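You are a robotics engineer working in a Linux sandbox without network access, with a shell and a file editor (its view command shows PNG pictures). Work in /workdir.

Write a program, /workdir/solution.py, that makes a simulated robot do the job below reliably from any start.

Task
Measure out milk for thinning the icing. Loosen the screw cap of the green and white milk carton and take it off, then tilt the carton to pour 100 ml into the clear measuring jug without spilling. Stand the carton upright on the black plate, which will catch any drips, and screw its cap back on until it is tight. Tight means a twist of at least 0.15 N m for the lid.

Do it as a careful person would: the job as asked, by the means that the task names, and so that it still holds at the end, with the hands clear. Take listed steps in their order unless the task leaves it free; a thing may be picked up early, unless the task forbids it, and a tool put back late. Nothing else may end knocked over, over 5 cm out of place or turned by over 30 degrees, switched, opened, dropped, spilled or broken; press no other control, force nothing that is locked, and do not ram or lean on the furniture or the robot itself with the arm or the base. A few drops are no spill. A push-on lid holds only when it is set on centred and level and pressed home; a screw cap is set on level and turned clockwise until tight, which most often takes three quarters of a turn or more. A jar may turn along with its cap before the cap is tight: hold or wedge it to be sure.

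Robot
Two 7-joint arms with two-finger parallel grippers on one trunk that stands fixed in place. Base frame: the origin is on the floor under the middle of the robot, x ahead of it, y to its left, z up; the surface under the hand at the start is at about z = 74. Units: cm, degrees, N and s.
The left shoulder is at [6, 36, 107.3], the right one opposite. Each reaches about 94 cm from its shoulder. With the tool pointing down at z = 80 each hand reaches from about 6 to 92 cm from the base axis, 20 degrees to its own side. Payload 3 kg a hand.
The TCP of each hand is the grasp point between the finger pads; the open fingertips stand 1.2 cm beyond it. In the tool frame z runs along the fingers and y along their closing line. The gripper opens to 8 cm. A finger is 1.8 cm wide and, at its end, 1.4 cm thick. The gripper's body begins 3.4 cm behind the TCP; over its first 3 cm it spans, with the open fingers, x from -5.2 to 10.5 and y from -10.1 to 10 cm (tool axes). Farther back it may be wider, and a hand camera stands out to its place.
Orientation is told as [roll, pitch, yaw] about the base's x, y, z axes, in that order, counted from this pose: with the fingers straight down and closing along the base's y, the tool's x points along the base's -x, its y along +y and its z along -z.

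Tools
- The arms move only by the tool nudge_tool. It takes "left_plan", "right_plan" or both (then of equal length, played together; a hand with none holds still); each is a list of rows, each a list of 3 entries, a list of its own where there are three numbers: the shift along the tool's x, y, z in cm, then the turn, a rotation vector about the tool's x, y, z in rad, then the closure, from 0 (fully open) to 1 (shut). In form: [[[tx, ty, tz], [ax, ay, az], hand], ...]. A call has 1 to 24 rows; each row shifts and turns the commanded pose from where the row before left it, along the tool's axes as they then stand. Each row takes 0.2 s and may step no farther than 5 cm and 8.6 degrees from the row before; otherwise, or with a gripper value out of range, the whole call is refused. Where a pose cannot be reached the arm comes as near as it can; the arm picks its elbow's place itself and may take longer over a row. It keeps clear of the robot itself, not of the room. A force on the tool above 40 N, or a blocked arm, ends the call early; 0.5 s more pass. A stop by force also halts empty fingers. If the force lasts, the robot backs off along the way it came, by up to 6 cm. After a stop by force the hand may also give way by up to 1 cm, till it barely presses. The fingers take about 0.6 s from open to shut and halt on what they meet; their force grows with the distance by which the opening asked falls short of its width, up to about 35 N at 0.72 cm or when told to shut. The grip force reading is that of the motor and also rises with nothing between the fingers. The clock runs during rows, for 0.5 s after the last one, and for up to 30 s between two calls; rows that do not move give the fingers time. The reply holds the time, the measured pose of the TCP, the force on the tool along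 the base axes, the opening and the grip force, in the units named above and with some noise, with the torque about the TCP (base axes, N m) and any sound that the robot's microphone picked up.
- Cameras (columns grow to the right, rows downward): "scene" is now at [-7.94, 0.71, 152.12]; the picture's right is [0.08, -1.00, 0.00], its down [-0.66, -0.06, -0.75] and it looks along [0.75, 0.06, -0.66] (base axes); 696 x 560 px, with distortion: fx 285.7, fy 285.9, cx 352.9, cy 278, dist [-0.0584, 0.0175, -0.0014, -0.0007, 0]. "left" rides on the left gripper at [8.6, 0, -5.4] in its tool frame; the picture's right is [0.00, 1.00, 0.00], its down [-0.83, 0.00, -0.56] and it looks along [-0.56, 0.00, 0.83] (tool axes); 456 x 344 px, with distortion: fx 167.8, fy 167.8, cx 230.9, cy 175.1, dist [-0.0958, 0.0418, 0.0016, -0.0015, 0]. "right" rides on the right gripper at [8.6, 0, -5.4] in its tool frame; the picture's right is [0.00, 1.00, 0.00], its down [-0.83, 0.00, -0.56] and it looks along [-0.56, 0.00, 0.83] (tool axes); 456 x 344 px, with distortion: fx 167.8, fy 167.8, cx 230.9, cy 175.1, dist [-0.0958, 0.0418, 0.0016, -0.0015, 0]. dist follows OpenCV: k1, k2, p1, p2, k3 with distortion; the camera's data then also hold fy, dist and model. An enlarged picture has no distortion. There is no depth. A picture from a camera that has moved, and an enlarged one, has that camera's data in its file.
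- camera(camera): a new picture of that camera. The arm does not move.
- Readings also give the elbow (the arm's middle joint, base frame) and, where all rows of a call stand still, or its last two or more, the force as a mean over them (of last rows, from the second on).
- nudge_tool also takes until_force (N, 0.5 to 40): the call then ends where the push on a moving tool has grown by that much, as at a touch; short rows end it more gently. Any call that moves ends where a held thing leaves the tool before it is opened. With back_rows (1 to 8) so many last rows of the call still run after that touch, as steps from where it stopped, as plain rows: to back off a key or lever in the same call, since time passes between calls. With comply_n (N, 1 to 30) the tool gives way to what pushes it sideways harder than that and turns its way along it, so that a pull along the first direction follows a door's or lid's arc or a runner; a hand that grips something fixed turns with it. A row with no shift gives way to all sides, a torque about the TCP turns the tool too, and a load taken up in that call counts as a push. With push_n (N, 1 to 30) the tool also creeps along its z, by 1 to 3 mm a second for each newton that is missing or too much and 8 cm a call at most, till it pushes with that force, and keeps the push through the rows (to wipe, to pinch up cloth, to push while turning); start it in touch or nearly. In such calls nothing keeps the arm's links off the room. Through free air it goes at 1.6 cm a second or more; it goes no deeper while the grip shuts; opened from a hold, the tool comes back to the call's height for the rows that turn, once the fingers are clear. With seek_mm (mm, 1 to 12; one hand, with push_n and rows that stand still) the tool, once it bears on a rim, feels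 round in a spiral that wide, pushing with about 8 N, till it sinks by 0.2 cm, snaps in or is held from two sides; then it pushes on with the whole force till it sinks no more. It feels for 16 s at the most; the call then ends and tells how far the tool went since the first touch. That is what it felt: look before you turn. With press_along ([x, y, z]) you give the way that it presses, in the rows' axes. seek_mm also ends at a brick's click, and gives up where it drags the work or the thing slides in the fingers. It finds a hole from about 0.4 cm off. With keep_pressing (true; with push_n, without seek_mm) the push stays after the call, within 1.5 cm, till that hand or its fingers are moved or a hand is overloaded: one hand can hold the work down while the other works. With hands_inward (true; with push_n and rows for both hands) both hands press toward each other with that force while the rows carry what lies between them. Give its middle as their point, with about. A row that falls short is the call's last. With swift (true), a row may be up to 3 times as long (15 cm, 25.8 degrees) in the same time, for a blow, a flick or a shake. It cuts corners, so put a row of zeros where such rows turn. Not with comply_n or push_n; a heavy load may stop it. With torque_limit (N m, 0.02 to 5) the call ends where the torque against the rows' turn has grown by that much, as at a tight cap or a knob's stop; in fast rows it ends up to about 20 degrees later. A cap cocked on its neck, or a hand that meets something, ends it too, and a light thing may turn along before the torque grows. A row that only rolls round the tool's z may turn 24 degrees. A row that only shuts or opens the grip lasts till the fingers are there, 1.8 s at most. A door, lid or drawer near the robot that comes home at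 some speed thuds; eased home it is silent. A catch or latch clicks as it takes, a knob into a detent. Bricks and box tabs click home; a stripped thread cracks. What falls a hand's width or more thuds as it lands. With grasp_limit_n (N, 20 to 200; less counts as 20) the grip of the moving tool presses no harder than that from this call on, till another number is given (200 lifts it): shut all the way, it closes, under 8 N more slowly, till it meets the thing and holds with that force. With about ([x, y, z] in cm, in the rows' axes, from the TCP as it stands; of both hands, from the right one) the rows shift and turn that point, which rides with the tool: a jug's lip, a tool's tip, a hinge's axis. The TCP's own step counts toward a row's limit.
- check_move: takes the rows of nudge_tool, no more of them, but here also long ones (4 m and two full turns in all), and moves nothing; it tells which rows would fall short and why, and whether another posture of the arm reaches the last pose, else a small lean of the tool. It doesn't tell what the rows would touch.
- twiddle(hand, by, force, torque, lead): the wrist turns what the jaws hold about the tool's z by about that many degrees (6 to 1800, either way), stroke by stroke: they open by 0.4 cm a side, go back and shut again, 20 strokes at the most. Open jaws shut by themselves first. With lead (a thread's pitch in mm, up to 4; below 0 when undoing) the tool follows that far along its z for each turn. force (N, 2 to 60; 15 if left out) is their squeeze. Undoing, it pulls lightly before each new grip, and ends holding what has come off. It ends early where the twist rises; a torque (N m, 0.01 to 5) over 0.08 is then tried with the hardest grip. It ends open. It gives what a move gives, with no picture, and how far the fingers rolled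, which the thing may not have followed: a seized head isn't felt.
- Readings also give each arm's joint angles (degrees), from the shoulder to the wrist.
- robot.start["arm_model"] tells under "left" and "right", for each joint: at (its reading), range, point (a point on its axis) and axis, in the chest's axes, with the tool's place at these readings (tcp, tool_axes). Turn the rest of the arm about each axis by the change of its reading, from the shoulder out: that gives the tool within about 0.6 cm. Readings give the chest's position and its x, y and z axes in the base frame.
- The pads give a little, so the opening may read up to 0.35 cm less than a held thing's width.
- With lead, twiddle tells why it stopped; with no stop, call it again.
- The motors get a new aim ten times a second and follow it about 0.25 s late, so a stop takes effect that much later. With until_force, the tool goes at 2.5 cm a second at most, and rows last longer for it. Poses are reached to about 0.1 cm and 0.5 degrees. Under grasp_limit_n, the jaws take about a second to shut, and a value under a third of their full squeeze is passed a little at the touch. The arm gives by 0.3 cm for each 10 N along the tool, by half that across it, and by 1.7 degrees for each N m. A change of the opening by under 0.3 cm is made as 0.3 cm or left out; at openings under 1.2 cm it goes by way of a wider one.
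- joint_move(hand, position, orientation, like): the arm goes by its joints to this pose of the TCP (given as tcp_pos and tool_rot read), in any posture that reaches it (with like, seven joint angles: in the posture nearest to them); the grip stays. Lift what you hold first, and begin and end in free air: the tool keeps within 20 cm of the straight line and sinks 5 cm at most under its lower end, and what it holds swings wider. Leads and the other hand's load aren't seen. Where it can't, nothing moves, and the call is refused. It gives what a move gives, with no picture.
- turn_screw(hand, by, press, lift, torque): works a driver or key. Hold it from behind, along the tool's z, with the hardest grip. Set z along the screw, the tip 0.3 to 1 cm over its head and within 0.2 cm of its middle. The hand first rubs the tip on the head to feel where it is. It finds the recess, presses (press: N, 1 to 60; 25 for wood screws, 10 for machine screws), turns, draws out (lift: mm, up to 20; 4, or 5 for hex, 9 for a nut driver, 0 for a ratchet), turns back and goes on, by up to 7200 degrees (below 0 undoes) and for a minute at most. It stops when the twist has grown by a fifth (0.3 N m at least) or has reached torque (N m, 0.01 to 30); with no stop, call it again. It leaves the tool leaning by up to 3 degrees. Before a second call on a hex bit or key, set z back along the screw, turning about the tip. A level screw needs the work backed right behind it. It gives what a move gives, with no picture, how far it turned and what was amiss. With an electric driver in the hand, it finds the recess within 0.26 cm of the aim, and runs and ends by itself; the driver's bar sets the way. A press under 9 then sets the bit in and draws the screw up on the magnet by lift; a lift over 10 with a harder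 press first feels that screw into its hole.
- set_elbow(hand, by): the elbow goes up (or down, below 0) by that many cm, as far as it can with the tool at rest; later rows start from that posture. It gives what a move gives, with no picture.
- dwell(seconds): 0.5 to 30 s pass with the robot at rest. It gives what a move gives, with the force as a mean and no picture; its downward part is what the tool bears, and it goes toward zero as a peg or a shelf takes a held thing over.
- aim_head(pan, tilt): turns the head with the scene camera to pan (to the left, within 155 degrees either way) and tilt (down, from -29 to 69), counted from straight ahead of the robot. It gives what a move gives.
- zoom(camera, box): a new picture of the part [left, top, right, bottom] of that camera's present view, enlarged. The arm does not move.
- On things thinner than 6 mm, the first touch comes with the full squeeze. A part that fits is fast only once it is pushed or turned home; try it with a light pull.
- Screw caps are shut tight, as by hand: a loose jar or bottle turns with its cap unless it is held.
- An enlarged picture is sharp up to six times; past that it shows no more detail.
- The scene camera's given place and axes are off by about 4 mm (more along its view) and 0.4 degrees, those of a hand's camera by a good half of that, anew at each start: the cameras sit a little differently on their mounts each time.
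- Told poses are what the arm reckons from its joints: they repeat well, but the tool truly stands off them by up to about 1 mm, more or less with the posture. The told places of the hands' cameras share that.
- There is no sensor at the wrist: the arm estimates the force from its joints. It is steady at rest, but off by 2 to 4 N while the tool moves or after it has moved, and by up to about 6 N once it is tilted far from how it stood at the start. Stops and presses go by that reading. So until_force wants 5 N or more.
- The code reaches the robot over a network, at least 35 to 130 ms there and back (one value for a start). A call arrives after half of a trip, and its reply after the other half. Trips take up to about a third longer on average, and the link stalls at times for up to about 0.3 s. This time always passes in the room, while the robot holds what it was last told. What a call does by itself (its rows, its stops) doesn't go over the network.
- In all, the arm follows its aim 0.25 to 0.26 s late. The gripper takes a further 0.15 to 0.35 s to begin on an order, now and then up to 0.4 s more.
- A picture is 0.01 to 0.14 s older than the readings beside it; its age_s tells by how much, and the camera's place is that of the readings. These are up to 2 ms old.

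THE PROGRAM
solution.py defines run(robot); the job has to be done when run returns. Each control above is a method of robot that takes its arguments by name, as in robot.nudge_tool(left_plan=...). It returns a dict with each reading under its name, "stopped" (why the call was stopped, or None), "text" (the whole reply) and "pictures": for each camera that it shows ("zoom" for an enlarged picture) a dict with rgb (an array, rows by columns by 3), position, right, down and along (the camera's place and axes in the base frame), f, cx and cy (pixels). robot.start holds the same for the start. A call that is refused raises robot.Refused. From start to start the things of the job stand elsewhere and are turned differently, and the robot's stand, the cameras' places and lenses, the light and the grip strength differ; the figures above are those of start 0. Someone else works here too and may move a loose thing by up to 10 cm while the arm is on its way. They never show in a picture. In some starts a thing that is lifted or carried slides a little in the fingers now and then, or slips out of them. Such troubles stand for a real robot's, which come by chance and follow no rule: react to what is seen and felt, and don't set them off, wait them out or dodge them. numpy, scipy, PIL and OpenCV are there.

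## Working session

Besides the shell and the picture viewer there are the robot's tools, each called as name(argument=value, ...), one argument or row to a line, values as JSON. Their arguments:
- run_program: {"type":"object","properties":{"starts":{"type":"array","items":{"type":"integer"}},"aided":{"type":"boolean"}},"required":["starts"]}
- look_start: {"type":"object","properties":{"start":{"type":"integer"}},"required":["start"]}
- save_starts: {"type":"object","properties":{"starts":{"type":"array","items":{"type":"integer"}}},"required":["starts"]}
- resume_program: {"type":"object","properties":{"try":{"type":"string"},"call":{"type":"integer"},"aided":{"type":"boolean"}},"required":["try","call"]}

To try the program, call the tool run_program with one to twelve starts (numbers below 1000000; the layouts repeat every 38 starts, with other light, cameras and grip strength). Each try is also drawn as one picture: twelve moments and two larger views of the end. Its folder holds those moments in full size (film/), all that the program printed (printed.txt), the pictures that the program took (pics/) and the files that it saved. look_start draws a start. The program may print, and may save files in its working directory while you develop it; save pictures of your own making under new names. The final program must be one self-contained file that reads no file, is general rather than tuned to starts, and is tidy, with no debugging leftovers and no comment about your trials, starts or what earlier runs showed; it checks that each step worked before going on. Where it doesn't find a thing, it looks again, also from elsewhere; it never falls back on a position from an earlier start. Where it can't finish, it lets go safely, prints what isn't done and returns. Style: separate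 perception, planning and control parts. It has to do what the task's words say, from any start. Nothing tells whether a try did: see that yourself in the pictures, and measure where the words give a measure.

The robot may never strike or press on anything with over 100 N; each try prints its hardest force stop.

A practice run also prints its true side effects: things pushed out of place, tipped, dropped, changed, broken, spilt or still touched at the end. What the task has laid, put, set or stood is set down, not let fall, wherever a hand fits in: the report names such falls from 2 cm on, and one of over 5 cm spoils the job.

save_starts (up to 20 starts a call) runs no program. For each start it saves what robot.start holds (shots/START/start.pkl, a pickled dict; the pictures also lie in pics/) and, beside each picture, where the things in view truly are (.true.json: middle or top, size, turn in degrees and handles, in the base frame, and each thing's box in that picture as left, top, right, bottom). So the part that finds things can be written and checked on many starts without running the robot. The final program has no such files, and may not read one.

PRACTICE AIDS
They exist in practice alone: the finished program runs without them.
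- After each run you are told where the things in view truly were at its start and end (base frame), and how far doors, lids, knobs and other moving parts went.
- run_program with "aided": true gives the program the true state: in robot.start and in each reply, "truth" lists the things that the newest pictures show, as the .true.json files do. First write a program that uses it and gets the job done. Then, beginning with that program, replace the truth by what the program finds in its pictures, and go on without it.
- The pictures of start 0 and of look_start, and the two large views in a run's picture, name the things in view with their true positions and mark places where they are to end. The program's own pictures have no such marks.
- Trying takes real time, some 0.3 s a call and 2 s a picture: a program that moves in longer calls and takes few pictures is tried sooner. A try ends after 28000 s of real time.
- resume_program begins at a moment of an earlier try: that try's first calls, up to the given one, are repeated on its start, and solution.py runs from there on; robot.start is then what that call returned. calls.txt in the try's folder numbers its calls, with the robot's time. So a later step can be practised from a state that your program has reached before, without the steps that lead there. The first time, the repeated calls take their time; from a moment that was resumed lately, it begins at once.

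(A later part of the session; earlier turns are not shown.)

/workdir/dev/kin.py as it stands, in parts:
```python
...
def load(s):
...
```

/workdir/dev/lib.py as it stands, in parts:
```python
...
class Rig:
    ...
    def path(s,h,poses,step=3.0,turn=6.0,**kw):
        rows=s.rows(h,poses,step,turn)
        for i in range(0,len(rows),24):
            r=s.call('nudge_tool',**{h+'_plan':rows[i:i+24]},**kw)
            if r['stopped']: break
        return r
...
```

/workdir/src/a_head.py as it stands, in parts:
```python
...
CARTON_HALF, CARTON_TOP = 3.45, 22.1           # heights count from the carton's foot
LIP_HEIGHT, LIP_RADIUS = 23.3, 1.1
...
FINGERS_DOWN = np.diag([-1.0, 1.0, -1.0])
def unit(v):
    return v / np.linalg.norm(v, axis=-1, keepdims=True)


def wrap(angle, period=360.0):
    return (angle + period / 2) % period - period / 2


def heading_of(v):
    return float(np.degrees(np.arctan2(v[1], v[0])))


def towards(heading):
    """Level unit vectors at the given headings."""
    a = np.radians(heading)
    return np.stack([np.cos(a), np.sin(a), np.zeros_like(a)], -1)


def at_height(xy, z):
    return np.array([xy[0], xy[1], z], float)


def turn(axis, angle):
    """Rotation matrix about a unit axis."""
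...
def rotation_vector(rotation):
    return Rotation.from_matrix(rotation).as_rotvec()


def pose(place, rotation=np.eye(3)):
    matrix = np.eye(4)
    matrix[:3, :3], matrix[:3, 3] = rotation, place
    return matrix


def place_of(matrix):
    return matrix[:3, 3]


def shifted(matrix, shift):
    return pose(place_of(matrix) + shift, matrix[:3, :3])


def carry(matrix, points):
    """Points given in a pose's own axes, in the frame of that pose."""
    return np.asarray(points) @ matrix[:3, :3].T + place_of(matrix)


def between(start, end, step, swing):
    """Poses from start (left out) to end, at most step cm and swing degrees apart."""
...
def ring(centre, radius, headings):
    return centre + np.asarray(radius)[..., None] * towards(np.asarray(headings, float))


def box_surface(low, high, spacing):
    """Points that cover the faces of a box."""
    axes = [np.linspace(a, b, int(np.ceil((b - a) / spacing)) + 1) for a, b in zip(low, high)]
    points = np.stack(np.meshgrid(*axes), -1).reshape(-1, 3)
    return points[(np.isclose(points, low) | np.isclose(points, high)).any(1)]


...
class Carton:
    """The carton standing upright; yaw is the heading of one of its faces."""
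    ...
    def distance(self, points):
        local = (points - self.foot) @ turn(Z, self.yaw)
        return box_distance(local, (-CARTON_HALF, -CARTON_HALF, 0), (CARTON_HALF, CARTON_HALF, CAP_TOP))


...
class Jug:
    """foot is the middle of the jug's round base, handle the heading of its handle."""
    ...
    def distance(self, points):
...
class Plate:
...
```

```bash
cd /workdir/src; cat > c_plan.py <<'E'
# ==================================================================== PLANNING
GRIP_HEIGHT = 8.5           # of the right hand's grasp above the carton's foot
GRIP_SHORT = 0.45           # the grasp point stays this far short of the carton's axis
STAND_OFF = 9.0             # the right hand comes down this far from the grasp
READY_Z = 108.0             # at this height the level hand clears everything
CARRY_GAP = 4.5             # under the carton's foot while it is carried
SAFE_GAP = 1.0              # least planned distance from any thing
ELBOW_OPEN = 42.0           # the elbow's angle near which the arm is stretched out

# Tilt, the lip's distance short of the jug's axis, the lip's height above the table.
POUR_TRACK = np.array([(0, 20.0, 27.8), (20, 13.5, 27.0), (30, 10.0, 26.0), (40, 6.0, 24.8), (50, 2.5, 23.7),
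                       (55, 1.2, 23.2), (60, 0.0, 22.9), (65, -1.2, 22.6), (70, -1.5, 21.7), (75, -1.5, 20.9),
                       (80, -1.5, 20.0), (85, -1.5, 19.3), (90, -1.5, 18.7), (100, -1.0, 18.4)])
POUR_ASIDE = 0.8            # the lip stays this far to the hand's side of the jug's axis

HAND_POINTS = np.vstack([box_surface((-2.4, -10.1, -10.0), (2.4, 10.1, -3.4), 1.7),
                         box_surface((-3.2, -5.0, -10.0), (3.2, 5.0, -5.0), 3.4),
                         box_surface((7.0, -1.6, -7.6), (10.6, 1.6, -3.4), 2.2),
                         box_surface((-0.9, -5.6, -3.4), (0.9, 5.6, 1.2), 2.3)])
CARTON_POINTS = box_surface((-CARTON_HALF, -CARTON_HALF, 0), (CARTON_HALF, CARTON_HALF, CARTON_TOP), 1.4)


def level_hand(heading):
    """Fingers level and along the heading, camera on top."""
    ahead = towards(heading)
    return np.c_[Z, np.cross(ahead, Z), ahead]


def down_hand(yaw):
    return turn(Z, yaw) @ FINGERS_DOWN


def grasp_pose(foot, heading, back=0.0):
    return pose(foot + GRIP_HEIGHT * Z - (GRIP_SHORT + back) * towards(heading), level_hand(heading))


# The carton in the right hand's axes; the carton's own x runs along the fingers.
FIRST_HOLD = np.linalg.inv(grasp_pose(np.zeros(3), 0.0))


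def standing_pose(foot, heading, hold):
    """The right hand's pose that has the carton upright at foot."""
    return pose(foot, turn(Z, heading)) @ np.linalg.inv(hold)


def pouring_pose(jug, heading, tilt, hold, back=0.0):
    """The right hand's pose that has the carton tilted to the right, its lip over the jug."""
    ahead, left = towards(heading), towards(heading + 90)
    short, height = (np.interp(tilt, POUR_TRACK[:, 0], POUR_TRACK[:, i]) for i in (1, 2))
    lip = jug.foot + (short + back) * left - POUR_ASIDE * ahead + height * Z
    rotation = turn(ahead, tilt) @ level_hand(heading)
    return pose(lip - rotation @ carry(hold, (0, -LIP_RADIUS, LIP_HEIGHT)), rotation)


def viewing_pose(eye, target, raised=8.0):
    """A hand's pose with its camera at eye and the target that many degrees from the
    picture's middle, on the side away from the fingers."""
    sight = target - eye
    rise = np.degrees(np.arctan2(sight[2], np.hypot(sight[0], sight[1])))
    rotation = turn(Z, heading_of(sight)) @ turn(Y, CAMERA_LEAN - 90 - rise - raised) @ FINGERS_DOWN
    return pose(eye - rotation @ CAMERA_PLACE, rotation)


class Arm:
    """Kinematics and a coarse shape of one arm."""

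    def __init__(self, start, hand):
        model, chest = start["arm_model"][hand], np.array(start["chest position"])
        self.home = np.array(model["at"])
        self.low, self.high = np.array(model["range"]).T
        self.low[3] = ELBOW_OPEN - 8
        self.points = np.array(model["point"]) + chest
        self.axes = unit(np.array(model["axis"]))
        axes = Rotation.from_matrix(np.array(model["tool_axes"]).T).as_matrix()
        self.tool = pose(np.array(model["tcp"]) + chest, axes)
        self.shoulder = self.points[0]

    def forward(self, joints):
        """The tool's pose, and a point and the direction of each joint's axis."""
        rotation, shift = np.eye(3), np.zeros(3)
        points, axes = np.empty((7, 3)), np.empty((7, 3))
        for i in range(7):
            points[i], axes[i] = rotation @ self.points[i] + shift, rotation @ self.axes[i]
            step = turn(axes[i], joints[i] - self.home[i])
            rotation, shift = step @ rotation, step @ (shift - points[i]) + points[i]
        return pose(shift, rotation) @ self.tool, points, axes

    def solve(self, goal, joints, rounds=12):
        """The joint angles for a pose, by the least motion from joints; None if there are none."""
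        joints = np.array(joints, float)
        for _ in range(rounds):
            tool, points, axes = self.forward(joints)
            error = np.r_[(place_of(goal) - place_of(tool)) / 30, rotation_vector(goal[:3, :3] @ tool[:3, :3].T)]
            if np.linalg.norm(error) < 3e-3:
                return joints
            jacobian = np.vstack([np.cross(axes, place_of(tool) - points).T / 30, axes.T])
            change = jacobian.T @ np.linalg.solve(jacobian @ jacobian.T + 1e-3 * np.eye(6), error)
            joints = np.clip(joints + np.degrees(change) * min(1, 0.4 / np.abs(change).max()), self.low, self.high)
        return None

    def freedom(self, joints):
        """Degrees left to the nearest joint limit."""
        return float(np.minimum(joints - self.low, self.high - joints).min())

    def follow(self, joints, route):
        """The postures along a route of poses; None where a joint comes near its limit."""
        postures, last = [np.array(joints, float)], self.forward(joints)[0]
        least = min(4.0, self.freedom(postures[0]) - 0.5)
        for goal in route:
            for step in between(last, goal, 4.0, 10.0):
                postures.append(self.solve(step, postures[-1]))
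                if postures[-1] is None or self.freedom(postures[-1]) < least:
                    return None
            last = goal
        return postures

    def shape(self, joints, hold=None):
        """Balls (x, y, z, radius) that cover the links, the hand and a held carton."""
        tool, points, axes = self.forward(joints)
        wrist, across, fingers = points[4], axes[5], tool[:3, 2]
        forearm = axes[4] * np.sign(axes[4] @ (wrist - points[3]))
        links = [(points[2], 7.5), (points[3], 7.5), (wrist, 5.5)]
        links += [(wrist - back * forearm, 6.5) for back in (22, 29, 36)]
        links += [(wrist - back * forearm + 7 * across, 5.7) for back in (0, 6, 12, 17)]
        links += [(points[6] - back * fingers, 5.2) for back in (4, 8, 12.5)]
        skin = carry(tool, HAND_POINTS)
        if hold is not None:
            skin = np.vstack([skin, carry(tool @ hold, CARTON_POINTS)])
        return np.vstack([[np.r_[centre, radius] for centre, radius in links], np.c_[skin, np.zeros(len(skin))]])

    def sweep(self, postures, hold=None):
        return np.vstack([self.shape(joints, hold) for joints in postures])


def gap_to(things, balls):
    return min(float((thing.distance(balls[:, :3]) - balls[:, 3]).min()) for thing in things)


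def gap_between(balls, others):
    best = np.inf
    for part in np.array_split(balls, 1 + len(balls) // 400):
        spans = np.linalg.norm(part[:, None, :3] - others[None, :, :3], axis=-1)
        best = min(best, float((spans - part[:, None, 3] - others[None, :, 3]).min()))
    return best


E
cat > /workdir/dev/p2.py <<'E'
import sys; sys.path.insert(0,'/workdir/dev')
import numpy as np
CAMERA_PLACE=np.array([8.6,0,-5.4]); CAMERA_LEAN=34.2
exec(open('/workdir/src/a_head.py').read()); exec(open('/workdir/src/c_plan.py').read())
from kin import load
import time
np.set_printoptions(precision=0,suppress=True,linewidth=200)
def things(s):
    d,T=load(s); c=T['milk carton']; j=T['measuring jug']
    return d,Carton(at_height(c['centre'],74),c['yaw']),Jug(at_height(j['centre'],74)-1.75*towards(j['yaw']),j['yaw']),Plate(at_height(T['side plate']['centre'],74))
if __name__=='__main__':
  for s in range(38):
    d,C,J,P=things(s); A=Arm(d,'right'); L=Arm(d,'left'); t=time.time()
    b=heading_of(C.foot-A.shoulder)
    lok=L.solve(pose(at_height(C.foot,105),down_hand(-60)),[30,20,0,90,0,60,-30],40)
    print(s,'left',None if lok is None else round(lok[3]),end=' ')
    for k in range(4):
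        h=wrap(C.yaw+90*k); rel=wrap(h-b)
        if abs(rel)>140: continue
        best=None
        for sw in (-40,-20,0,20,40):
          for fam in (-1,1):
            q=A.solve(grasp_pose(C.foot,h),[b-sw*0.7,40,sw,120,fam*(180-max(30,abs(rel))),80,0],40)
            if q is None: continue
            back=grasp_pose(C.foot,h,STAND_OFF)
            Q=A.follow(q,[back,pose(at_height(place_of(back),READY_Z),back[:3,:3])])
            if Q is None: continue
            B=A.sweep(Q); g=gap_to([J],B); low=(B[:,2]-B[:,3]).min()-74; fr=min(A.freedom(x) for x in Q)
            sc=min(g,4)+min(low,3.2)+min(fr,25)/10
            if best is None or sc>best[0]: best=(sc,g,low,fr,sw,fam)
        if best: print('| rel %d gap %.1f low %.1f fr %d sw %d fam %d'%(rel,*best[1:]),end=' ')
    print()
E
python3 /workdir/dev/p2.py
```

```text
0 left 100 | rel -19 gap 3.3 low 3.3 fr 17 sw -20 fam -1 | rel 70 gap -9.9 low 3.3 fr 48 sw 40 fam 1 
1 left 61 | rel 74 gap -4.2 low 3.3 fr 44 sw 40 fam 1 | rel -105 gap 5.1 low 3.3 fr 38 sw -40 fam -1 
2 left 103 | rel -36 gap 8.5 low 3.3 fr 30 sw -40 fam -1 | rel 53 gap -4.9 low 3.3 fr 43 sw 20 fam 1 
3 left None | rel -15 gap 0.0 low 3.3 fr 13 sw -40 fam -1 | rel 74 gap -5.3 low 3.3 fr 41 sw 40 fam 1 
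4 left 58 | rel -81 gap 22.6 low 3.3 fr 42 sw -40 fam -1 | rel 98 gap -4.4 low 3.3 fr 24 sw -40 fam 1 
5 left 91 | rel -95 gap 16.9 low 3.3 fr 31 sw -40 fam -1 | rel 84 gap -2.9 low 3.3 fr 38 sw -20 fam 1 
6 left 87 | rel -92 gap 16.6 low 3.3 fr 37 sw -40 fam -1 | rel 87 gap -6.1 low 3.3 fr 41 sw 40 fam 1 
7 left 82 | rel 42 gap -7.5 low 3.3 fr 26 sw -40 fam 1 | rel -47 gap 19.9 low 3.3 fr 47 sw -40 fam -1 
8 left 53 | rel -67 gap 7.5 low 3.3 fr 47 sw -40 fam -1 | rel 22 gap -2.0 low 3.3 fr 22 sw 40 fam 1 
9 left 96 | rel -61 gap 31.4 low 3.3 fr 46 sw -40 fam -1 | rel 28 gap 4.2 low 3.3 fr 27 sw 20 fam 1 
10 left None | rel -75 gap 0.9 low 3.3 fr 35 sw -40 fam -1 | rel 14 gap -7.9 low 3.3 fr 11 sw 40 fam 1 
11 left None | rel 75 gap -10.4 low 3.3 fr 25 sw -40 fam 1 | rel -14 gap 4.0 low 3.3 fr 11 sw -40 fam -1 
12 left 93 | rel -70 gap 22.4 low 3.3 fr 43 sw -40 fam -1 | rel 19 gap 7.3 low 3.3 fr 20 sw 40 fam 1 
13 left 127 | rel 63 gap 4.3 low 3.3 fr 37 sw -40 fam 1 | rel -26 gap 29.0 low 3.3 fr 29 sw -40 fam -1 
14 left 106 | rel -39 gap 19.7 low 3.3 fr 26 sw -40 fam -1 | rel 50 gap -2.0 low 3.3 fr 36 sw -40 fam 1 
15 left None | rel -80 gap 12.3 low 3.3 fr 32 sw -40 fam -1 
16 left 105 | rel -68 gap 7.9 low 3.3 fr 49 sw -40 fam -1 | rel 21 gap -2.1 low 3.3 fr 17 sw 20 fam 1 
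17 left 105 | rel -57 gap 18.3 low 3.3 fr 34 sw -40 fam -1 | rel 32 gap 7.6 low 3.3 fr 15 sw -40 fam 1 
18 left None | rel 30 gap -4.9 low 3.3 fr 35 sw 40 fam 1 | rel -59 gap 5.5 low 3.3 fr 43 sw -40 fam -1 
19 left 68 | rel -19 gap 8.5 low 3.3 fr 19 sw -40 fam -1 | rel 70 gap -8.1 low 3.3 fr 35 sw -40 fam 1 
20 left 79 | rel -22 gap 16.6 low 3.3 fr 24 sw -40 fam -1 | rel 67 gap -4.8 low 3.3 fr 40 sw -40 fam 1 
21 left 111 | rel -89 gap 22.9 low 3.3 fr 40 sw -40 fam -1 | rel 90 gap -9.0 low 3.3 fr 40 sw 0 fam 1 
22 left 79 | rel -36 gap 20.8 low 3.3 fr 41 sw -40 fam -1 | rel 53 gap -1.0 low 3.3 fr 35 sw 40 fam 1 
23 left 69 | rel -23 gap 8.0 low 3.3 fr 26 sw -40 fam -1 | rel 66 gap -8.6 low 3.3 fr 45 sw 40 fam 1 
24 left 114 | rel 35 gap 0.5 low 3.3 fr 20 sw -40 fam 1 | rel -54 gap 21.7 low 3.3 fr 47 sw -40 fam -1 
25 left 88 | rel 61 gap 8.8 low 3.3 fr 20 sw -20 fam 1 | rel -28 gap 14.8 low 3.3 fr 36 sw -40 fam -1 
26 left 121 | rel -78 gap 17.2 low 3.3 fr 37 sw -40 fam -1 | rel 11 gap 4.3 low 3.3 fr 5 sw 20 fam 1 
27 left 91 | rel -79 gap 19.3 low 3.3 fr 31 sw -40 fam -1 
28 left 106 | rel -10 gap 11.8 low 3.3 fr 5 sw -20 fam -1 | rel 79 gap -9.3 low 3.3 fr 48 sw 40 fam 1 | rel -100 gap 21.2 low 3.3 fr 33 sw -40 fam -1 
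29 left 81 | rel -25 gap 24.6 low 3.3 fr 28 sw -40 fam -1 | rel 64 gap -2.2 low 3.3 fr 40 sw -40 fam 1 
30 left 64 | rel -108 gap 23.0 low 3.3 fr 31 sw -40 fam -1 | rel -18 gap 16.8 low 3.3 fr 5 sw 20 fam -1 | rel 71 gap -3.1 low 3.3 fr 46 sw 40 fam 1 
31 left 100 | rel -29 gap 7.5 low 3.3 fr 35 sw -40 fam -1 | rel 60 gap -5.3 low 3.3 fr 40 sw 0 fam 1 
32 left 83 | rel -81 gap 13.7 low 3.3 fr 43 sw -40 fam -1 | rel 98 gap -4.2 low 3.3 fr 26 sw -40 fam 1 
33 left 92 | rel 30 gap 1.6 low 3.3 fr 15 sw -40 fam 1 | rel -59 gap 19.7 low 3.3 fr 46 sw -40 fam -1 
34 left 88 | rel -55 gap 13.7 low 3.3 fr 45 sw -40 fam -1 | rel 34 gap -6.8 low 3.3 fr 29 sw 0 fam 1 
35 left 90 | rel -62 gap 3.8 low 3.3 fr 42 sw 40 fam -1 | rel 27 gap -10.3 low 3.3 fr 26 sw 20 fam 1 
36 left 106 | rel -25 gap 18.7 low 3.3 fr 14 sw 20 fam -1 | rel 64 gap -8.5 low 3.3 fr 45 sw -40 fam 1 
37 left 98 | rel -80 gap 24.8 low 3.3 fr 31 sw -40 fam -1 
```

```bash
cd /workdir/src; python3 - <<'E'
s=open('c_plan.py').read()
s=s[:s.index('    def shape(self')]
s=s.replace('''CARTON_POINTS = box_surface((-CARTON_HALF, -CARTON_HALF, 0), (CARTON_HALF, CARTON_HALF, CARTON_TOP), 1.4)
''','''CARTON_POINTS = box_surface((-CARTON_HALF, -CARTON_HALF, 0), (CARTON_HALF, CARTON_HALF, CARTON_TOP), 1.4)
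HAND_BALLS = np.array([(0, y, -6.7, 4.3) for y in (-7, -3.5, 0, 3.5, 7)] + [(8.8, 0, -5.5, 2.8), (0, 0, -1, 3.0)])
CARTON_BALLS = np.array([(0, 0, z, 4.9) for z in (3, 7, 11, 15, 19.5)])
''')
s=s.replace('''GRIP_SHORT = 0.45 ''','''HIGH_GRIP = 20.3            # the same, for a grasp over the jug's rim
GRIP_SHORT = 0.45 ''')
s=s.replace('''ELBOW_OPEN = 42.0 ''','''ARM_GAP = 3.0               # least planned distance between the arms
ELBOW_OPEN = 36.0 ''').replace('ELBOW_OPEN - 8','ELBOW_OPEN')
s=s.replace('''def grasp_pose(foot, heading, back=0.0):
    return pose(foot + GRIP_HEIGHT * Z - (GRIP_SHORT + back) * towards(heading), level_hand(heading))


# The carton in the right hand's axes; the carton's own x runs along the fingers.
FIRST_HOLD = np.linalg.inv(grasp_pose(np.zeros(3), 0.0))
''','''def grasp_pose(foot, heading, height, back=0.0):
    return pose(foot + height * Z - (GRIP_SHORT + back) * towards(heading), level_hand(heading))


def hold_at(height):
    """The carton's pose in the right hand's axes; the carton's own x runs along the fingers."""
    return np.linalg.inv(grasp_pose(np.zeros(3), 0.0, height))


def raised_to(matrix, z):
    return pose(at_height(place_of(matrix), z), matrix[:3, :3])
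''')
s+='''    def shape(self, joints, hold=None, fine=False):
        """Balls (x, y, z, radius) that cover the links, the hand and a held carton."""
        tool, points, axes = self.forward(joints)
        wrist, across, fingers = points[4], axes[5], tool[:3, 2]
        forearm = axes[4] * np.sign(axes[4] @ (wrist - points[3]))
        centres = [points[2], points[3], wrist]
        centres += [wrist - back * forearm for back in (22, 29, 36)]
        centres += [wrist - back * forearm + 7 * across for back in (0, 6, 12, 17)]
        centres += [points[6] - back * fingers for back in (4, 8, 12.5)]
        balls = [np.c_[centres, [7.5, 7.5, 5.5] + [6.5] * 3 + [5.7] * 4 + [5.2] * 3]]
        parts = [(tool, HAND_POINTS if fine else HAND_BALLS)]
        if hold is not None:
            parts.append((tool @ hold, CARTON_POINTS if fine else CARTON_BALLS))
        for frame, part in parts:
            balls.append(np.c_[carry(frame, part[:, :3]), np.zeros(len(part)) if fine else part[:, 3]])
        return np.vstack(balls)

    def sweep(self, postures, hold=None, fine=False):
        return np.vstack([self.shape(joints, hold, fine) for joints in postures])


def gap_to(things, balls):
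    return min(float((thing.distance(balls[:, :3]) - balls[:, 3]).min()) for thing in things)


def gap_between(balls, others):
    spans = np.linalg.norm(balls[:, None, :3] - others[None, :, :3], axis=-1)
    return float((spans - balls[:, None, 3] - others[None, :, 3]).min())


def headroom(balls):
    return float((balls[:, 2] - balls[:, 3]).min()) - TABLE


@dataclass
class Grasp:
    heading: float
    height: float
    ready: np.ndarray       # the posture above the place where the hand comes down
    holding: np.ndarray     # the posture at the grasp
    merit: float


@dataclass
class Carry:
    heading: float
    route: list
    postures: list
    merit: float
    back: float = 0.0       # of a pour: how far the lip stays behind its usual track


class Planner:
    """Chooses grasps and routes that are within reach and clear of the things."""

    def __init__(self, start):
        self.left, self.right = Arm(start, "left"), Arm(start, "right")

    def comfort(self, postures, gap):
        """Room to the joint limits and to the things, each counted up to what is ample."""
        return min(min(self.right.freedom(joints) for joints in postures), 20.0) / 8 + min(gap, 3.0)

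    def left_bearing(self, spot):
        return heading_of(spot - self.left.shoulder)

    def over_cap(self, foot):
        """The left arm's posture over the cap of a carton at foot; None if it can't work there."""
        bearing, joints = self.left_bearing(foot), None
        for height in (CAP_TOP + LOOK_GAP, CAP_TOP):
            seed = (-bearing, 20, 0, 90, 0, 60, -45) if joints is None else joints
            joints = self.left.solve(pose(foot + height * Z, down_hand(bearing - 45)), seed, 40)
            if joints is None or self.left.freedom(joints) < 3:
                return None
        return joints

    def arms_apart(self, foot, right_joints):
        left_joints = self.over_cap(foot)
        if left_joints is None:
            return -np.inf
        return gap_between(self.left.shape(left_joints), self.right.shape(right_joints))

    def grasps(self, carton, things, height):
        """The side grasps of the standing carton that can be made, the best first."""
        bearing, found = heading_of(carton.foot - self.right.shoulder), []
        for heading in carton.yaw + np.arange(0, 360, 90):
            aside = wrap(heading - bearing)
            if abs(aside) > 135:
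                continue
            goal, back = (grasp_pose(carton.foot, heading, height, b) for b in (0.0, STAND_OFF))
            bent = 180 - max(30, abs(aside))
            for swivel, wrist in itertools.product((-50, -30, -10, 15), (-bent, bent, 0)):
                holding = self.right.solve(goal, (bearing - 0.7 * swivel, 40, swivel, 120, wrist, 60, 0), 40)
                postures = None if holding is None else self.right.follow(holding, [back, raised_to(back, READY_Z)])
                if postures is None:
                    continue
                balls = self.right.sweep(postures, fine=True)
                gap = gap_to(things, balls)
                if gap >= SAFE_GAP and headroom(balls) > 2.5:
                    merit = self.comfort(postures, gap) - abs(swivel + 20) / 60
                    found.append(Grasp(wrap(heading), height, postures[-1], holding, merit))
        return sorted(found, key=lambda grasp: -grasp.merit)

    def transfer(self, joints, hold, goal, things):
        """The lowest clear way to take the upright carton to the hand's pose goal: route, postures, gap."""
        start = self.right.forward(joints)[0]
        for gap_under in (CARRY_GAP, JUG_HEIGHT + 3.0):
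            ends = [shifted(end, max(0.0, TABLE + gap_under - place_of(end @ hold)[2]) * Z) for end in (start, goal)]
            for drawn_in in (0.0, 8.0, -8.0):
                middle = between(*ends, np.inf, np.inf)[0]
                middle[:3, :3] = ends[0][:3, :3] @ Rotation.from_rotvec(
                    rotation_vector(ends[0][:3, :3].T @ ends[1][:3, :3]) / 2).as_matrix()
                middle[:3, 3] = (place_of(ends[0]) + place_of(ends[1])) / 2
                middle = shifted(middle, drawn_in * towards(heading_of(self.right.shoulder - place_of(middle))))
                route = [ends[0], middle, ends[1], goal]
                postures = self.right.follow(joints, route)
                if postures is None:
                    if drawn_in == 0:
                        return None
                    continue
                balls = self.right.sweep(postures[1:], hold, fine=True)
                gap = gap_to(things, balls)
                if gap >= min(SAFE_GAP + 0.5, gap_to(things, self.right.shape(joints, hold, True)) - 0.2):
                    return route, postures, gap
        return None

    def pours(self, joints, hold, jug):
        """The ways to bring the carton beside the jug and tilt it there, the best first."""
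        bearing, found = heading_of(jug.foot - self.right.shoulder), []
        for back in (0.0, 1.5):
            for heading in bearing + np.arange(-110, -10, 10):
                tilts = [pouring_pose(jug, heading, tilt, hold, back) for tilt in POUR_TRACK[:-1, 0]]
                way = self.transfer(joints, hold, shifted(tilts[0], WAIT_GAP * towards(heading + 90)), [jug])
                tilting = way and self.right.follow(way[1][-1], tilts)
                if not tilting:
                    continue
                gap = gap_to([jug], self.right.sweep(tilting, hold, fine=True))
                if gap >= SAFE_GAP:
                    merit = self.comfort(way[1] + tilting, 2 * gap) - len(way[1]) / 30 - back
                    found.append(Carry(heading, way[0], tilting, merit, back))
            if found:
                break
        return sorted(found, key=lambda pour: -pour.merit)

    def gauge_route(self, left_joints, jug, pour, hold):
        """The left hand's way to a place from where it sees the jug's base throughout the pour."""
        right_balls = self.right.sweep(pour.postures[::2], hold)
        right_skin = self.right.sweep(pour.postures[::2], hold, fine=True)
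        right_skin = right_skin[right_skin[:, 2] - right_skin[:, 3] < TABLE + 13]
        start, best = self.left.forward(left_joints)[0], (-np.inf, None)
        for aside, distance in itertools.product(np.arange(50, 190, 10), (40.0, 46.0, 52.0)):
            eye = jug.foot + distance * towards(pour.heading + aside) + GAUGE_HEIGHT * Z
            level = jug.foot + 2.2 * Z
            rays = ring(level, JUG_FOOT_RADIUS, heading_of(eye - level) + np.array([90, 135, 180, 225, 270]))
            sight = (rays + np.linspace(0, 0.8, 17)[:, None, None] * (eye - rays)).reshape(-1, 3)
            view = gap_between(np.c_[sight, np.zeros(len(sight))], right_skin)
            if view < 1.0:
                continue
            goal = viewing_pose(eye, level)
            route = [raised_to(goal, READY_Z), goal]
            postures = self.left.follow(left_joints, between(start, route[0], 15, 30) + route[1:])
            if postures is None:
                continue
            apart = min(gap_between(self.left.shape(postures[-1]), right_balls),
                        gap_between(self.left.sweep(postures[::2]), self.right.shape(pour.postures[0], hold)))
            if apart < ARM_GAP or headroom(self.left.shape(postures[-1])) < 7:
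                continue
            freedom = min(self.left.freedom(joints) for joints in postures)
            merit = min(view, 2.5) + min(apart, 8) / 3 + min(freedom, 20) / 8 - distance / 8
            best = max(best, (merit, route), key=lambda option: option[0])
        return best[1]

    def set_downs(self, joints, hold, foot, things, left_works=True):
        """The ways to stand the held carton at foot and withdraw the hand, the best first."""
        bearing, found = heading_of(foot - self.right.shoulder), []
        now = heading_of(self.right.forward(joints)[0][:3, 2])
        for heading in [now, *(bearing + np.arange(-100, -4, 8))]:
            goal = standing_pose(foot, heading, hold)
            way = self.transfer(joints, hold, goal, things)
            back = shifted(goal, -STAND_OFF * towards(heading))
            leaving = way and self.right.follow(way[1][-1], [back, raised_to(back, READY_Z)])
            if not leaving:
                continue
            balls = self.right.sweep(leaving, fine=True)
            gap = min(way[2], gap_to(things, balls))
            if gap < SAFE_GAP or headroom(balls) < 2.5:
                continue
            if left_works and self.arms_apart(foot, way[1][-1]) < ARM_GAP:
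                continue
            merit = self.comfort(way[1] + leaving, gap) - abs(wrap(heading - bearing + 40)) / 60
            found.append(Carry(heading, way[0], way[1], merit))
        return sorted(found, key=lambda way: -way.merit)


'''
s=s.replace('''SAFE_GAP = 1.0 ''','''WAIT_GAP = 3.0              # the carton waits this far from where its tilt begins
LOOK_GAP = 6.0              # the left hand looks at the cap or the neck from this far above
GAUGE_HEIGHT = 10.5         # of the left camera above the table while it reads the level
SAFE_GAP = 1.0 ''')
open('c_plan.py','w').write(s)
E
cat > /workdir/dev/p3.py <<'E'
import sys; sys.path.insert(0,'/workdir/dev')
from p2 import *
for s in map(int,sys.argv[1:]):
    d,C,J,P=things(s); PL=Planner(d); t=time.time(); hold=hold_at(GRIP_HEIGHT)
    G=PL.grasps(C,[J,P],GRIP_HEIGHT); G=[g for g in G if PL.arms_apart(C.foot,g.holding)>=ARM_GAP]
    if not G: print(s,'needs shift',len(PL.grasps(C,[J,P],GRIP_HEIGHT)),len(PL.grasps(C,[J,P],HIGH_GRIP))); continue
    park=PL.left.solve(pose([45,33,120],down_hand(0)),[0,-25,0,125,0,80,0],40)
    for g in G[:3]:
        o='%d grasp %d q%s %.1f'%(s,g.heading,g.holding,g.merit); ok=False
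        for p in PL.pours(g.holding,hold,J)[:3]:
            r=PL.gauge_route(park,J,p,hold)
            o+=' | pour %d b%.1f %.1f z%d'%(p.heading,p.back,p.merit,p.route[1][2,3])
            if r is None: o+=' nogauge'; continue
            o+=' eye %s'%carry(r[-1],CAMERA_PLACE)[:2]
            S=PL.set_downs(p.postures[0],hold,P.foot+PLATE_FLOOR*Z,[J])
            if S: o+=' | plate %d %.1f q%s'%(S[0].heading,S[0].merit,S[0].postures[-1]); ok=True
            else: o+=' | NOPLATE'
            break
        print(o,'%.1fs'%(time.time()-t))
        if ok: break
E
cd /workdir/dev; (python3 p3.py $(seq 0 18) > ../tmp/p3a.txt 2>&1 &); python3 p3.py $(seq 19 37) > ../tmp/p3b.txt 2>&1; sleep 8; cat ../tmp/p3a.txt ../tmp/p3b.txt | sed 's/\. */ /g;s/  */ /g' | cut -c1-220
```

```text
0 grasp 13 q[ 65 39 -21 133 -143 74 5 ] 5 0 | pour -24 b0 0 5 1 z86 nogauge | pour -14 b0 0 5 1 z86 nogauge | pour -4 b0 0 5 1 z86 nogauge 1 6s
0 grasp 13 q[ 87 49 -39 131 -136 64 15 ] 4 9 | pour -24 b0 0 5 2 z87 nogauge | pour -14 b0 0 5 2 z87 nogauge | pour -4 b0 0 5 2 z87 nogauge 3 0s
0 grasp 13 q[ 50 37 -7 133 -148 79 -2 ] 4 8 | pour -24 b0 0 4 7 z87 eye [14 1 ] | plate 2 5 4 q[ 57 54 1 94 -120 73 -28 ] 3 8s
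1 needs shift 12 21
2 grasp -2 q[ 68 43 -19 123 -121 71 -7 ] 5 3 0 6s
2 grasp -2 q[ 54 41 -5 124 -126 78 -11 ] 5 3 0 9s
2 grasp -2 q[ 82 48 -33 122 -115 62 -3 ] 5 3 1 1s
3 needs shift 0 8
4 grasp -61 q[ 66 57 -28 100 -61 80 -33 ] 5 3 | pour -39 b0 0 5 2 z86 nogauge | pour -29 b0 0 5 2 z86 nogauge | pour -59 b0 0 5 1 z86 eye [56 5 ] | plate -7 5 4 q[ 76 62 -35 92 -99 53 -21 ] 1 9s
5 grasp -66 q[ 64 60 -17 87 -56 96 -36 ] 5 3 | pour -35 b0 0 5 2 z87 nogauge | pour -55 b0 0 5 2 z87 eye [43 18 ] | plate 0 5 4 q[ 69 64 -22 78 -104 57 -30 ] 1 5s
6 grasp -66 q[ 63 56 -16 96 -58 94 -32 ] 4 9 | pour -27 b0 0 5 2 z86 nogauge | pour -17 b0 0 5 2 z86 nogauge 1 3s
6 grasp -66 q[ 75 60 -31 97 -48 86 -37 ] 4 8 | pour -27 b0 0 5 2 z86 nogauge | pour -17 b0 0 5 2 z86 nogauge 2 4s
6 grasp -66 q[ 52 54 -4 95 -66 101 -29 ] 4 8 | pour -27 b0 0 5 2 z86 nogauge | pour -17 b0 0 5 2 z86 nogauge 3 4s
7 grasp -17 q[ 61 51 -19 105 -107 68 -19 ] 5 3 | pour -39 b0 0 5 2 z86 nogauge | pour -29 b0 0 5 2 z86 nogauge | pour -19 b0 0 5 2 z86 nogauge 1 8s
7 grasp -17 q[ 83 62 -44 105 -91 50 -16 ] 5 3 | pour -39 b0 0 5 2 z87 nogauge | pour -29 b0 0 5 2 z87 nogauge | pour -19 b0 0 5 2 z87 nogauge 3 3s
7 grasp -17 q[ 50 49 -6 106 -113 75 -21 ] 5 3 | pour -39 b0 0 5 2 z86 nogauge | pour -29 b0 0 5 2 z86 eye [ 10 -10 ] | plate 0 5 4 q[ 54 61 -1 79 -118 68 -33 ] 4 5s
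8 grasp -47 q[ 56 52 -17 105 -82 79 -26 ] 3 6 | pour -12 b0 0 5 2 z86 nogauge | pour -32 b0 0 5 2 z86 eye [45 18 ] | plate 0 5 4 q[ 73 47 -17 111 -112 69 -16 ] 1 5s
9 grasp -28 q[ 67 52 -18 103 -89 75 -25 ] 5 3 | pour -29 b0 0 5 2 z86 nogauge | pour -49 b0 0 5 1 z86 eye [46 7 ] | plate 11 5 3 q[ 55 74 -20 57 -121 43 -27 ] 1 6s
10 needs shift 0 8
11 needs shift 7 7
12 grasp -38 q[ 66 55 -17 98 -80 80 -30 ] 5 3 | pour -26 b0 0 5 2 z86 nogauge | pour -16 b0 0 5 2 z86 nogauge | pour -36 b0 0 5 1 z86 eye [49 16 ] | plate 17 4 8 q[ 54 77 -26 53 -129 36 -17 ] 1 7s
13 grasp 111 q[ 46 59 -19 91 111 96 35 ] 5 3 0 5s
13 grasp 111 q[32 57 -1 91 99 86 32 ] 5 3 0 6s
13 grasp 111 q[ 37 57 -8 91 103 89 33 ] 5 3 0 7s
14 grasp -4 q[ 71 41 -19 127 -117 73 -6 ] 5 3 | pour -28 b0 0 5 2 z86 nogauge | pour -18 b0 0 5 2 z86 nogauge | pour -38 b0 0 5 1 z86 eye [42 14 ] | plate 2 5 4 q[ 65 68 -14 68 -107 59 -36 ] 2 0s
15 needs shift 8 10
16 grasp -34 q[ 71 49 -17 110 -81 80 -24 ] 5 3 | pour -21 b0 0 5 2 z86 nogauge | pour -11 b0 0 5 2 z86 nogauge | pour -1 b0 0 5 2 z86 nogauge 1 6s
16 grasp -34 q[ 86 54 -33 110 -71 69 -26 ] 5 3 | pour -21 b0 0 5 2 z87 nogauge | pour -11 b0 0 5 2 z87 nogauge | pour -1 b0 0 5 2 z87 nogauge 3 0s
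16 grasp -34 q[ 59 47 -4 109 -88 88 -23 ] 5 3 | pour -21 b0 0 5 2 z86 nogauge | pour -11 b0 0 5 2 z86 nogauge | pour -1 b0 0 5 2 z86 nogauge 4 3s
17 grasp -24 q[ 73 42 -17 126 -93 78 -13 ] 5 3 0 6s
17 grasp -24 q[ 94 50 -38 126 -83 63 -13 ] 5 3 0 9s
17 grasp -24 q[ 58 40 -2 126 -99 86 -14 ] 5 3 1 2s
18 needs shift 8 8
19 grasp 7 q[ 90 71 -56 114 -131 43 27 ] 5 2 0 6s
19 grasp 7 q[ 75 55 -40 116 -138 57 13 ] 5 2 0 9s
19 grasp 7 q[ 55 45 -21 118 -145 67 2 ] 5 2 1 2s
20 grasp 5 q[ 58 43 -20 124 -140 70 1 ] 5 3 | pour -33 b0 0 5 2 z86 nogauge | pour -23 b0 0 5 2 z86 nogauge | pour -53 b0 0 5 2 z86 eye [45 11 ] | plate 0 5 4 q[ 65 56 -12 91 -113 65 -26 ] 2 1s
21 grasp -53 q[ 73 53 -16 100 -61 91 -30 ] 5 3 | pour -12 b0 0 5 2 z86 nogauge | pour -32 b0 0 5 1 z86 eye [44 18 ] | plate 4 5 4 q[ 81 55 -23 97 -107 61 -21 ] 1 6s
22 grasp -3 q[ 58 57 -19 91 -120 59 -18 ] 5 3 | pour -47 b0 0 5 2 z86 eye [48 17 ] | plate 1 5 4 q[ 62 71 -13 62 -107 58 -39 ] 1 1s
23 grasp 1 q[ 56 43 -20 124 -139 70 0 ] 5 3 | pour -25 b0 0 5 2 z86 nogauge | pour -15 b0 0 5 2 z86 nogauge | pour -45 b0 0 5 2 z86 eye [45 16 ] | plate 4 5 4 q[ 55 73 -14 59 -115 51 -35 ] 1 9s
24 grasp -14 q[ 74 48 -18 111 -98 73 -19 ] 5 3 | pour -12 b0 0 5 2 z86 nogauge | pour -32 b0 0 5 2 z86 nogauge | pour -22 b0 0 5 2 z86 nogauge 1 8s
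24 grasp -14 q[ 94 57 -40 111 -85 57 -19 ] 5 3 | pour -12 b0 0 5 2 z87 nogauge | pour -32 b0 0 5 2 z87 nogauge | pour -22 b0 0 5 2 z87 nogauge 3 3s
24 grasp -14 q[ 62 47 -5 111 -105 81 -21 ] 5 3 | pour -12 b0 0 5 2 z86 nogauge | pour -32 b0 0 5 2 z86 eye [16 -1 ] | plate 1 5 4 q[ 58 68 -5 67 -114 63 -38 ] 4 5s
25 grasp 99 q[ 33 78 -17 54 116 85 51 ] 5 1 0 4s
25 grasp 99 q[ 28 76 -7 54 106 81 49 ] 5 1 0 6s
25 grasp 99 q[22 77 6 54 95 76 49 ] 5 0 0 7s
26 grasp -35 q[ 77 59 -17 90 -72 85 -35 ] 5 3 | pour -10 b0 0 5 2 z87 nogauge | pour 0 b0 0 5 2 z87 nogauge | pour -30 b0 0 5 2 z87 nogauge 1 4s
26 grasp -35 q[ 86 62 -29 91 -62 78 -37 ] 5 3 | pour -10 b0 0 5 2 z86 nogauge | pour 0 b0 0 5 2 z86 nogauge | pour -30 b0 0 5 2 z86 nogauge 2 5s
26 grasp -35 q[ 67 57 -5 90 -80 92 -33 ] 5 3 | pour -10 b0 0 5 2 z86 nogauge | pour 0 b0 0 5 2 z86 nogauge | pour -30 b0 0 5 2 z86 nogauge 3 6s
27 grasp -47 q[ 64 65 -17 79 -70 86 -40 ] 5 3 | pour -10 b0 0 5 2 z87 nogauge | pour -30 b0 0 5 2 z87 eye [46 20 ] | plate 0 5 4 q[ 65 72 -22 63 -99 54 -37 ] 1 4s
28 grasp -67 q[ 69 57 -16 93 -52 99 -33 ] 5 3 | pour -25 b0 0 5 2 z87 nogauge | pour -15 b0 0 5 2 z87 nogauge | pour -45 b0 0 5 1 z87 eye [42 16 ] | plate 1 5 4 q[ 77 58 -25 92 -105 59 -23 ] 1 9s
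29 grasp 3 q[ 59 44 -20 122 -137 69 -1 ] 5 3 | pour -30 b0 0 5 2 z86 nogauge | pour -50 b0 0 5 1 z86 eye [53 5 ] | plate 10 5 3 q[ 52 72 -15 59 -125 46 -27 ] 1 6s
30 grasp 0 q[ 99 63 -54 141 -128 55 33 ] 3 8 | pour -32 b0 0 5 1 z86 nogauge | pour -52 b0 0 5 1 z86 nogauge | pour -42 b0 0 5 1 z86 nogauge 1 7s
30 grasp 0 q[ 37 33 -6 146 -148 87 2 ] 3 4 | pour -32 b0 0 4 5 z87 nogauge | pour -52 b0 0 4 5 z87 eye [48 0 ] | plate -5 5 4 q[ 48 48 4 106 -122 78 -23 ] 2 9s
31 grasp 8 q[ 64 52 -19 103 -130 61 -10 ] 5 3 0 6s
31 grasp 8 q[ 92 71 -53 100 -112 38 4 ] 5 3 0 9s
31 grasp 8 q[ 53 49 -6 105 -135 67 -15 ] 5 3 1 1s
32 grasp -55 q[ 63 53 -17 102 -69 87 -29 ] 5 3 | pour -25 b0 0 5 2 z86 nogauge | pour -15 b0 0 5 2 z86 nogauge | pour -45 b0 0 5 2 z86 eye [42 16 ] | plate 0 5 4 q[ 72 56 -20 95 -109 62 -22 ] 1 9s
33 grasp -29 q[ 67 47 -18 115 -92 76 -19 ] 5 3 | pour -30 b0 0 5 2 z86 nogauge | pour -20 b0 0 5 2 z86 nogauge | pour -40 b0 0 5 2 z86 eye [41 12 ] | NOPLATE 1 8s
33 grasp -29 q[ 85 54 -38 115 -80 62 -20 ] 5 3 | pour -30 b0 0 5 2 z87 nogauge | pour -20 b0 0 5 2 z87 nogauge | pour -40 b0 0 5 2 z87 nogauge 3 2s
33 grasp -29 q[ 54 45 -4 115 -99 84 -20 ] 5 3 | pour -30 b0 0 5 2 z86 eye [ 13 -10 ] | NOPLATE 3 9s
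34 grasp -24 q[ 63 53 -18 101 -96 71 -25 ] 5 3 | pour -30 b0 0 5 3 z86 nogauge | pour -20 b0 0 5 3 z86 nogauge | pour -10 b0 0 5 3 z86 nogauge 1 6s
34 grasp -24 q[ 81 61 -39 101 -82 57 -25 ] 5 3 | pour -30 b0 0 5 3 z87 nogauge | pour -20 b0 0 5 3 z87 nogauge | pour -10 b0 0 5 3 z87 nogauge 3 0s
34 grasp -24 q[ 52 51 -5 101 -103 79 -26 ] 5 3 | pour -30 b0 0 5 3 z86 eye [11 -1 ] | plate 2 5 4 q[ 58 61 -2 79 -118 67 -33 ] 3 7s
35 grasp -32 q[ 65 51 -18 106 -88 76 -24 ] 5 3 | pour -29 b0 0 5 3 z86 nogauge | pour -19 b0 0 5 3 z86 nogauge | pour -9 b0 0 5 2 z86 eye [76 11 ] | plate 0 5 4 q[ 65 63 -16 79 -109 61 -31 ] 1 8s
36 grasp 9 q[ 53 35 -5 138 -140 83 -2 ] 4 5 | pour -32 b0 0 5 2 z86 eye [ 14 -10 ] | plate 1 5 4 q[ 55 62 1 79 -120 69 -34 ] 1 0s
37 grasp -46 q[ 66 64 -17 80 -69 87 -40 ] 4 9 | pour -15 b0 0 5 2 z86 nogauge | pour -35 b0 0 5 2 z86 eye [44 16 ] | plate 0 5 4 q[ 70 64 -22 78 -104 57 -30 ] 1 4s
```

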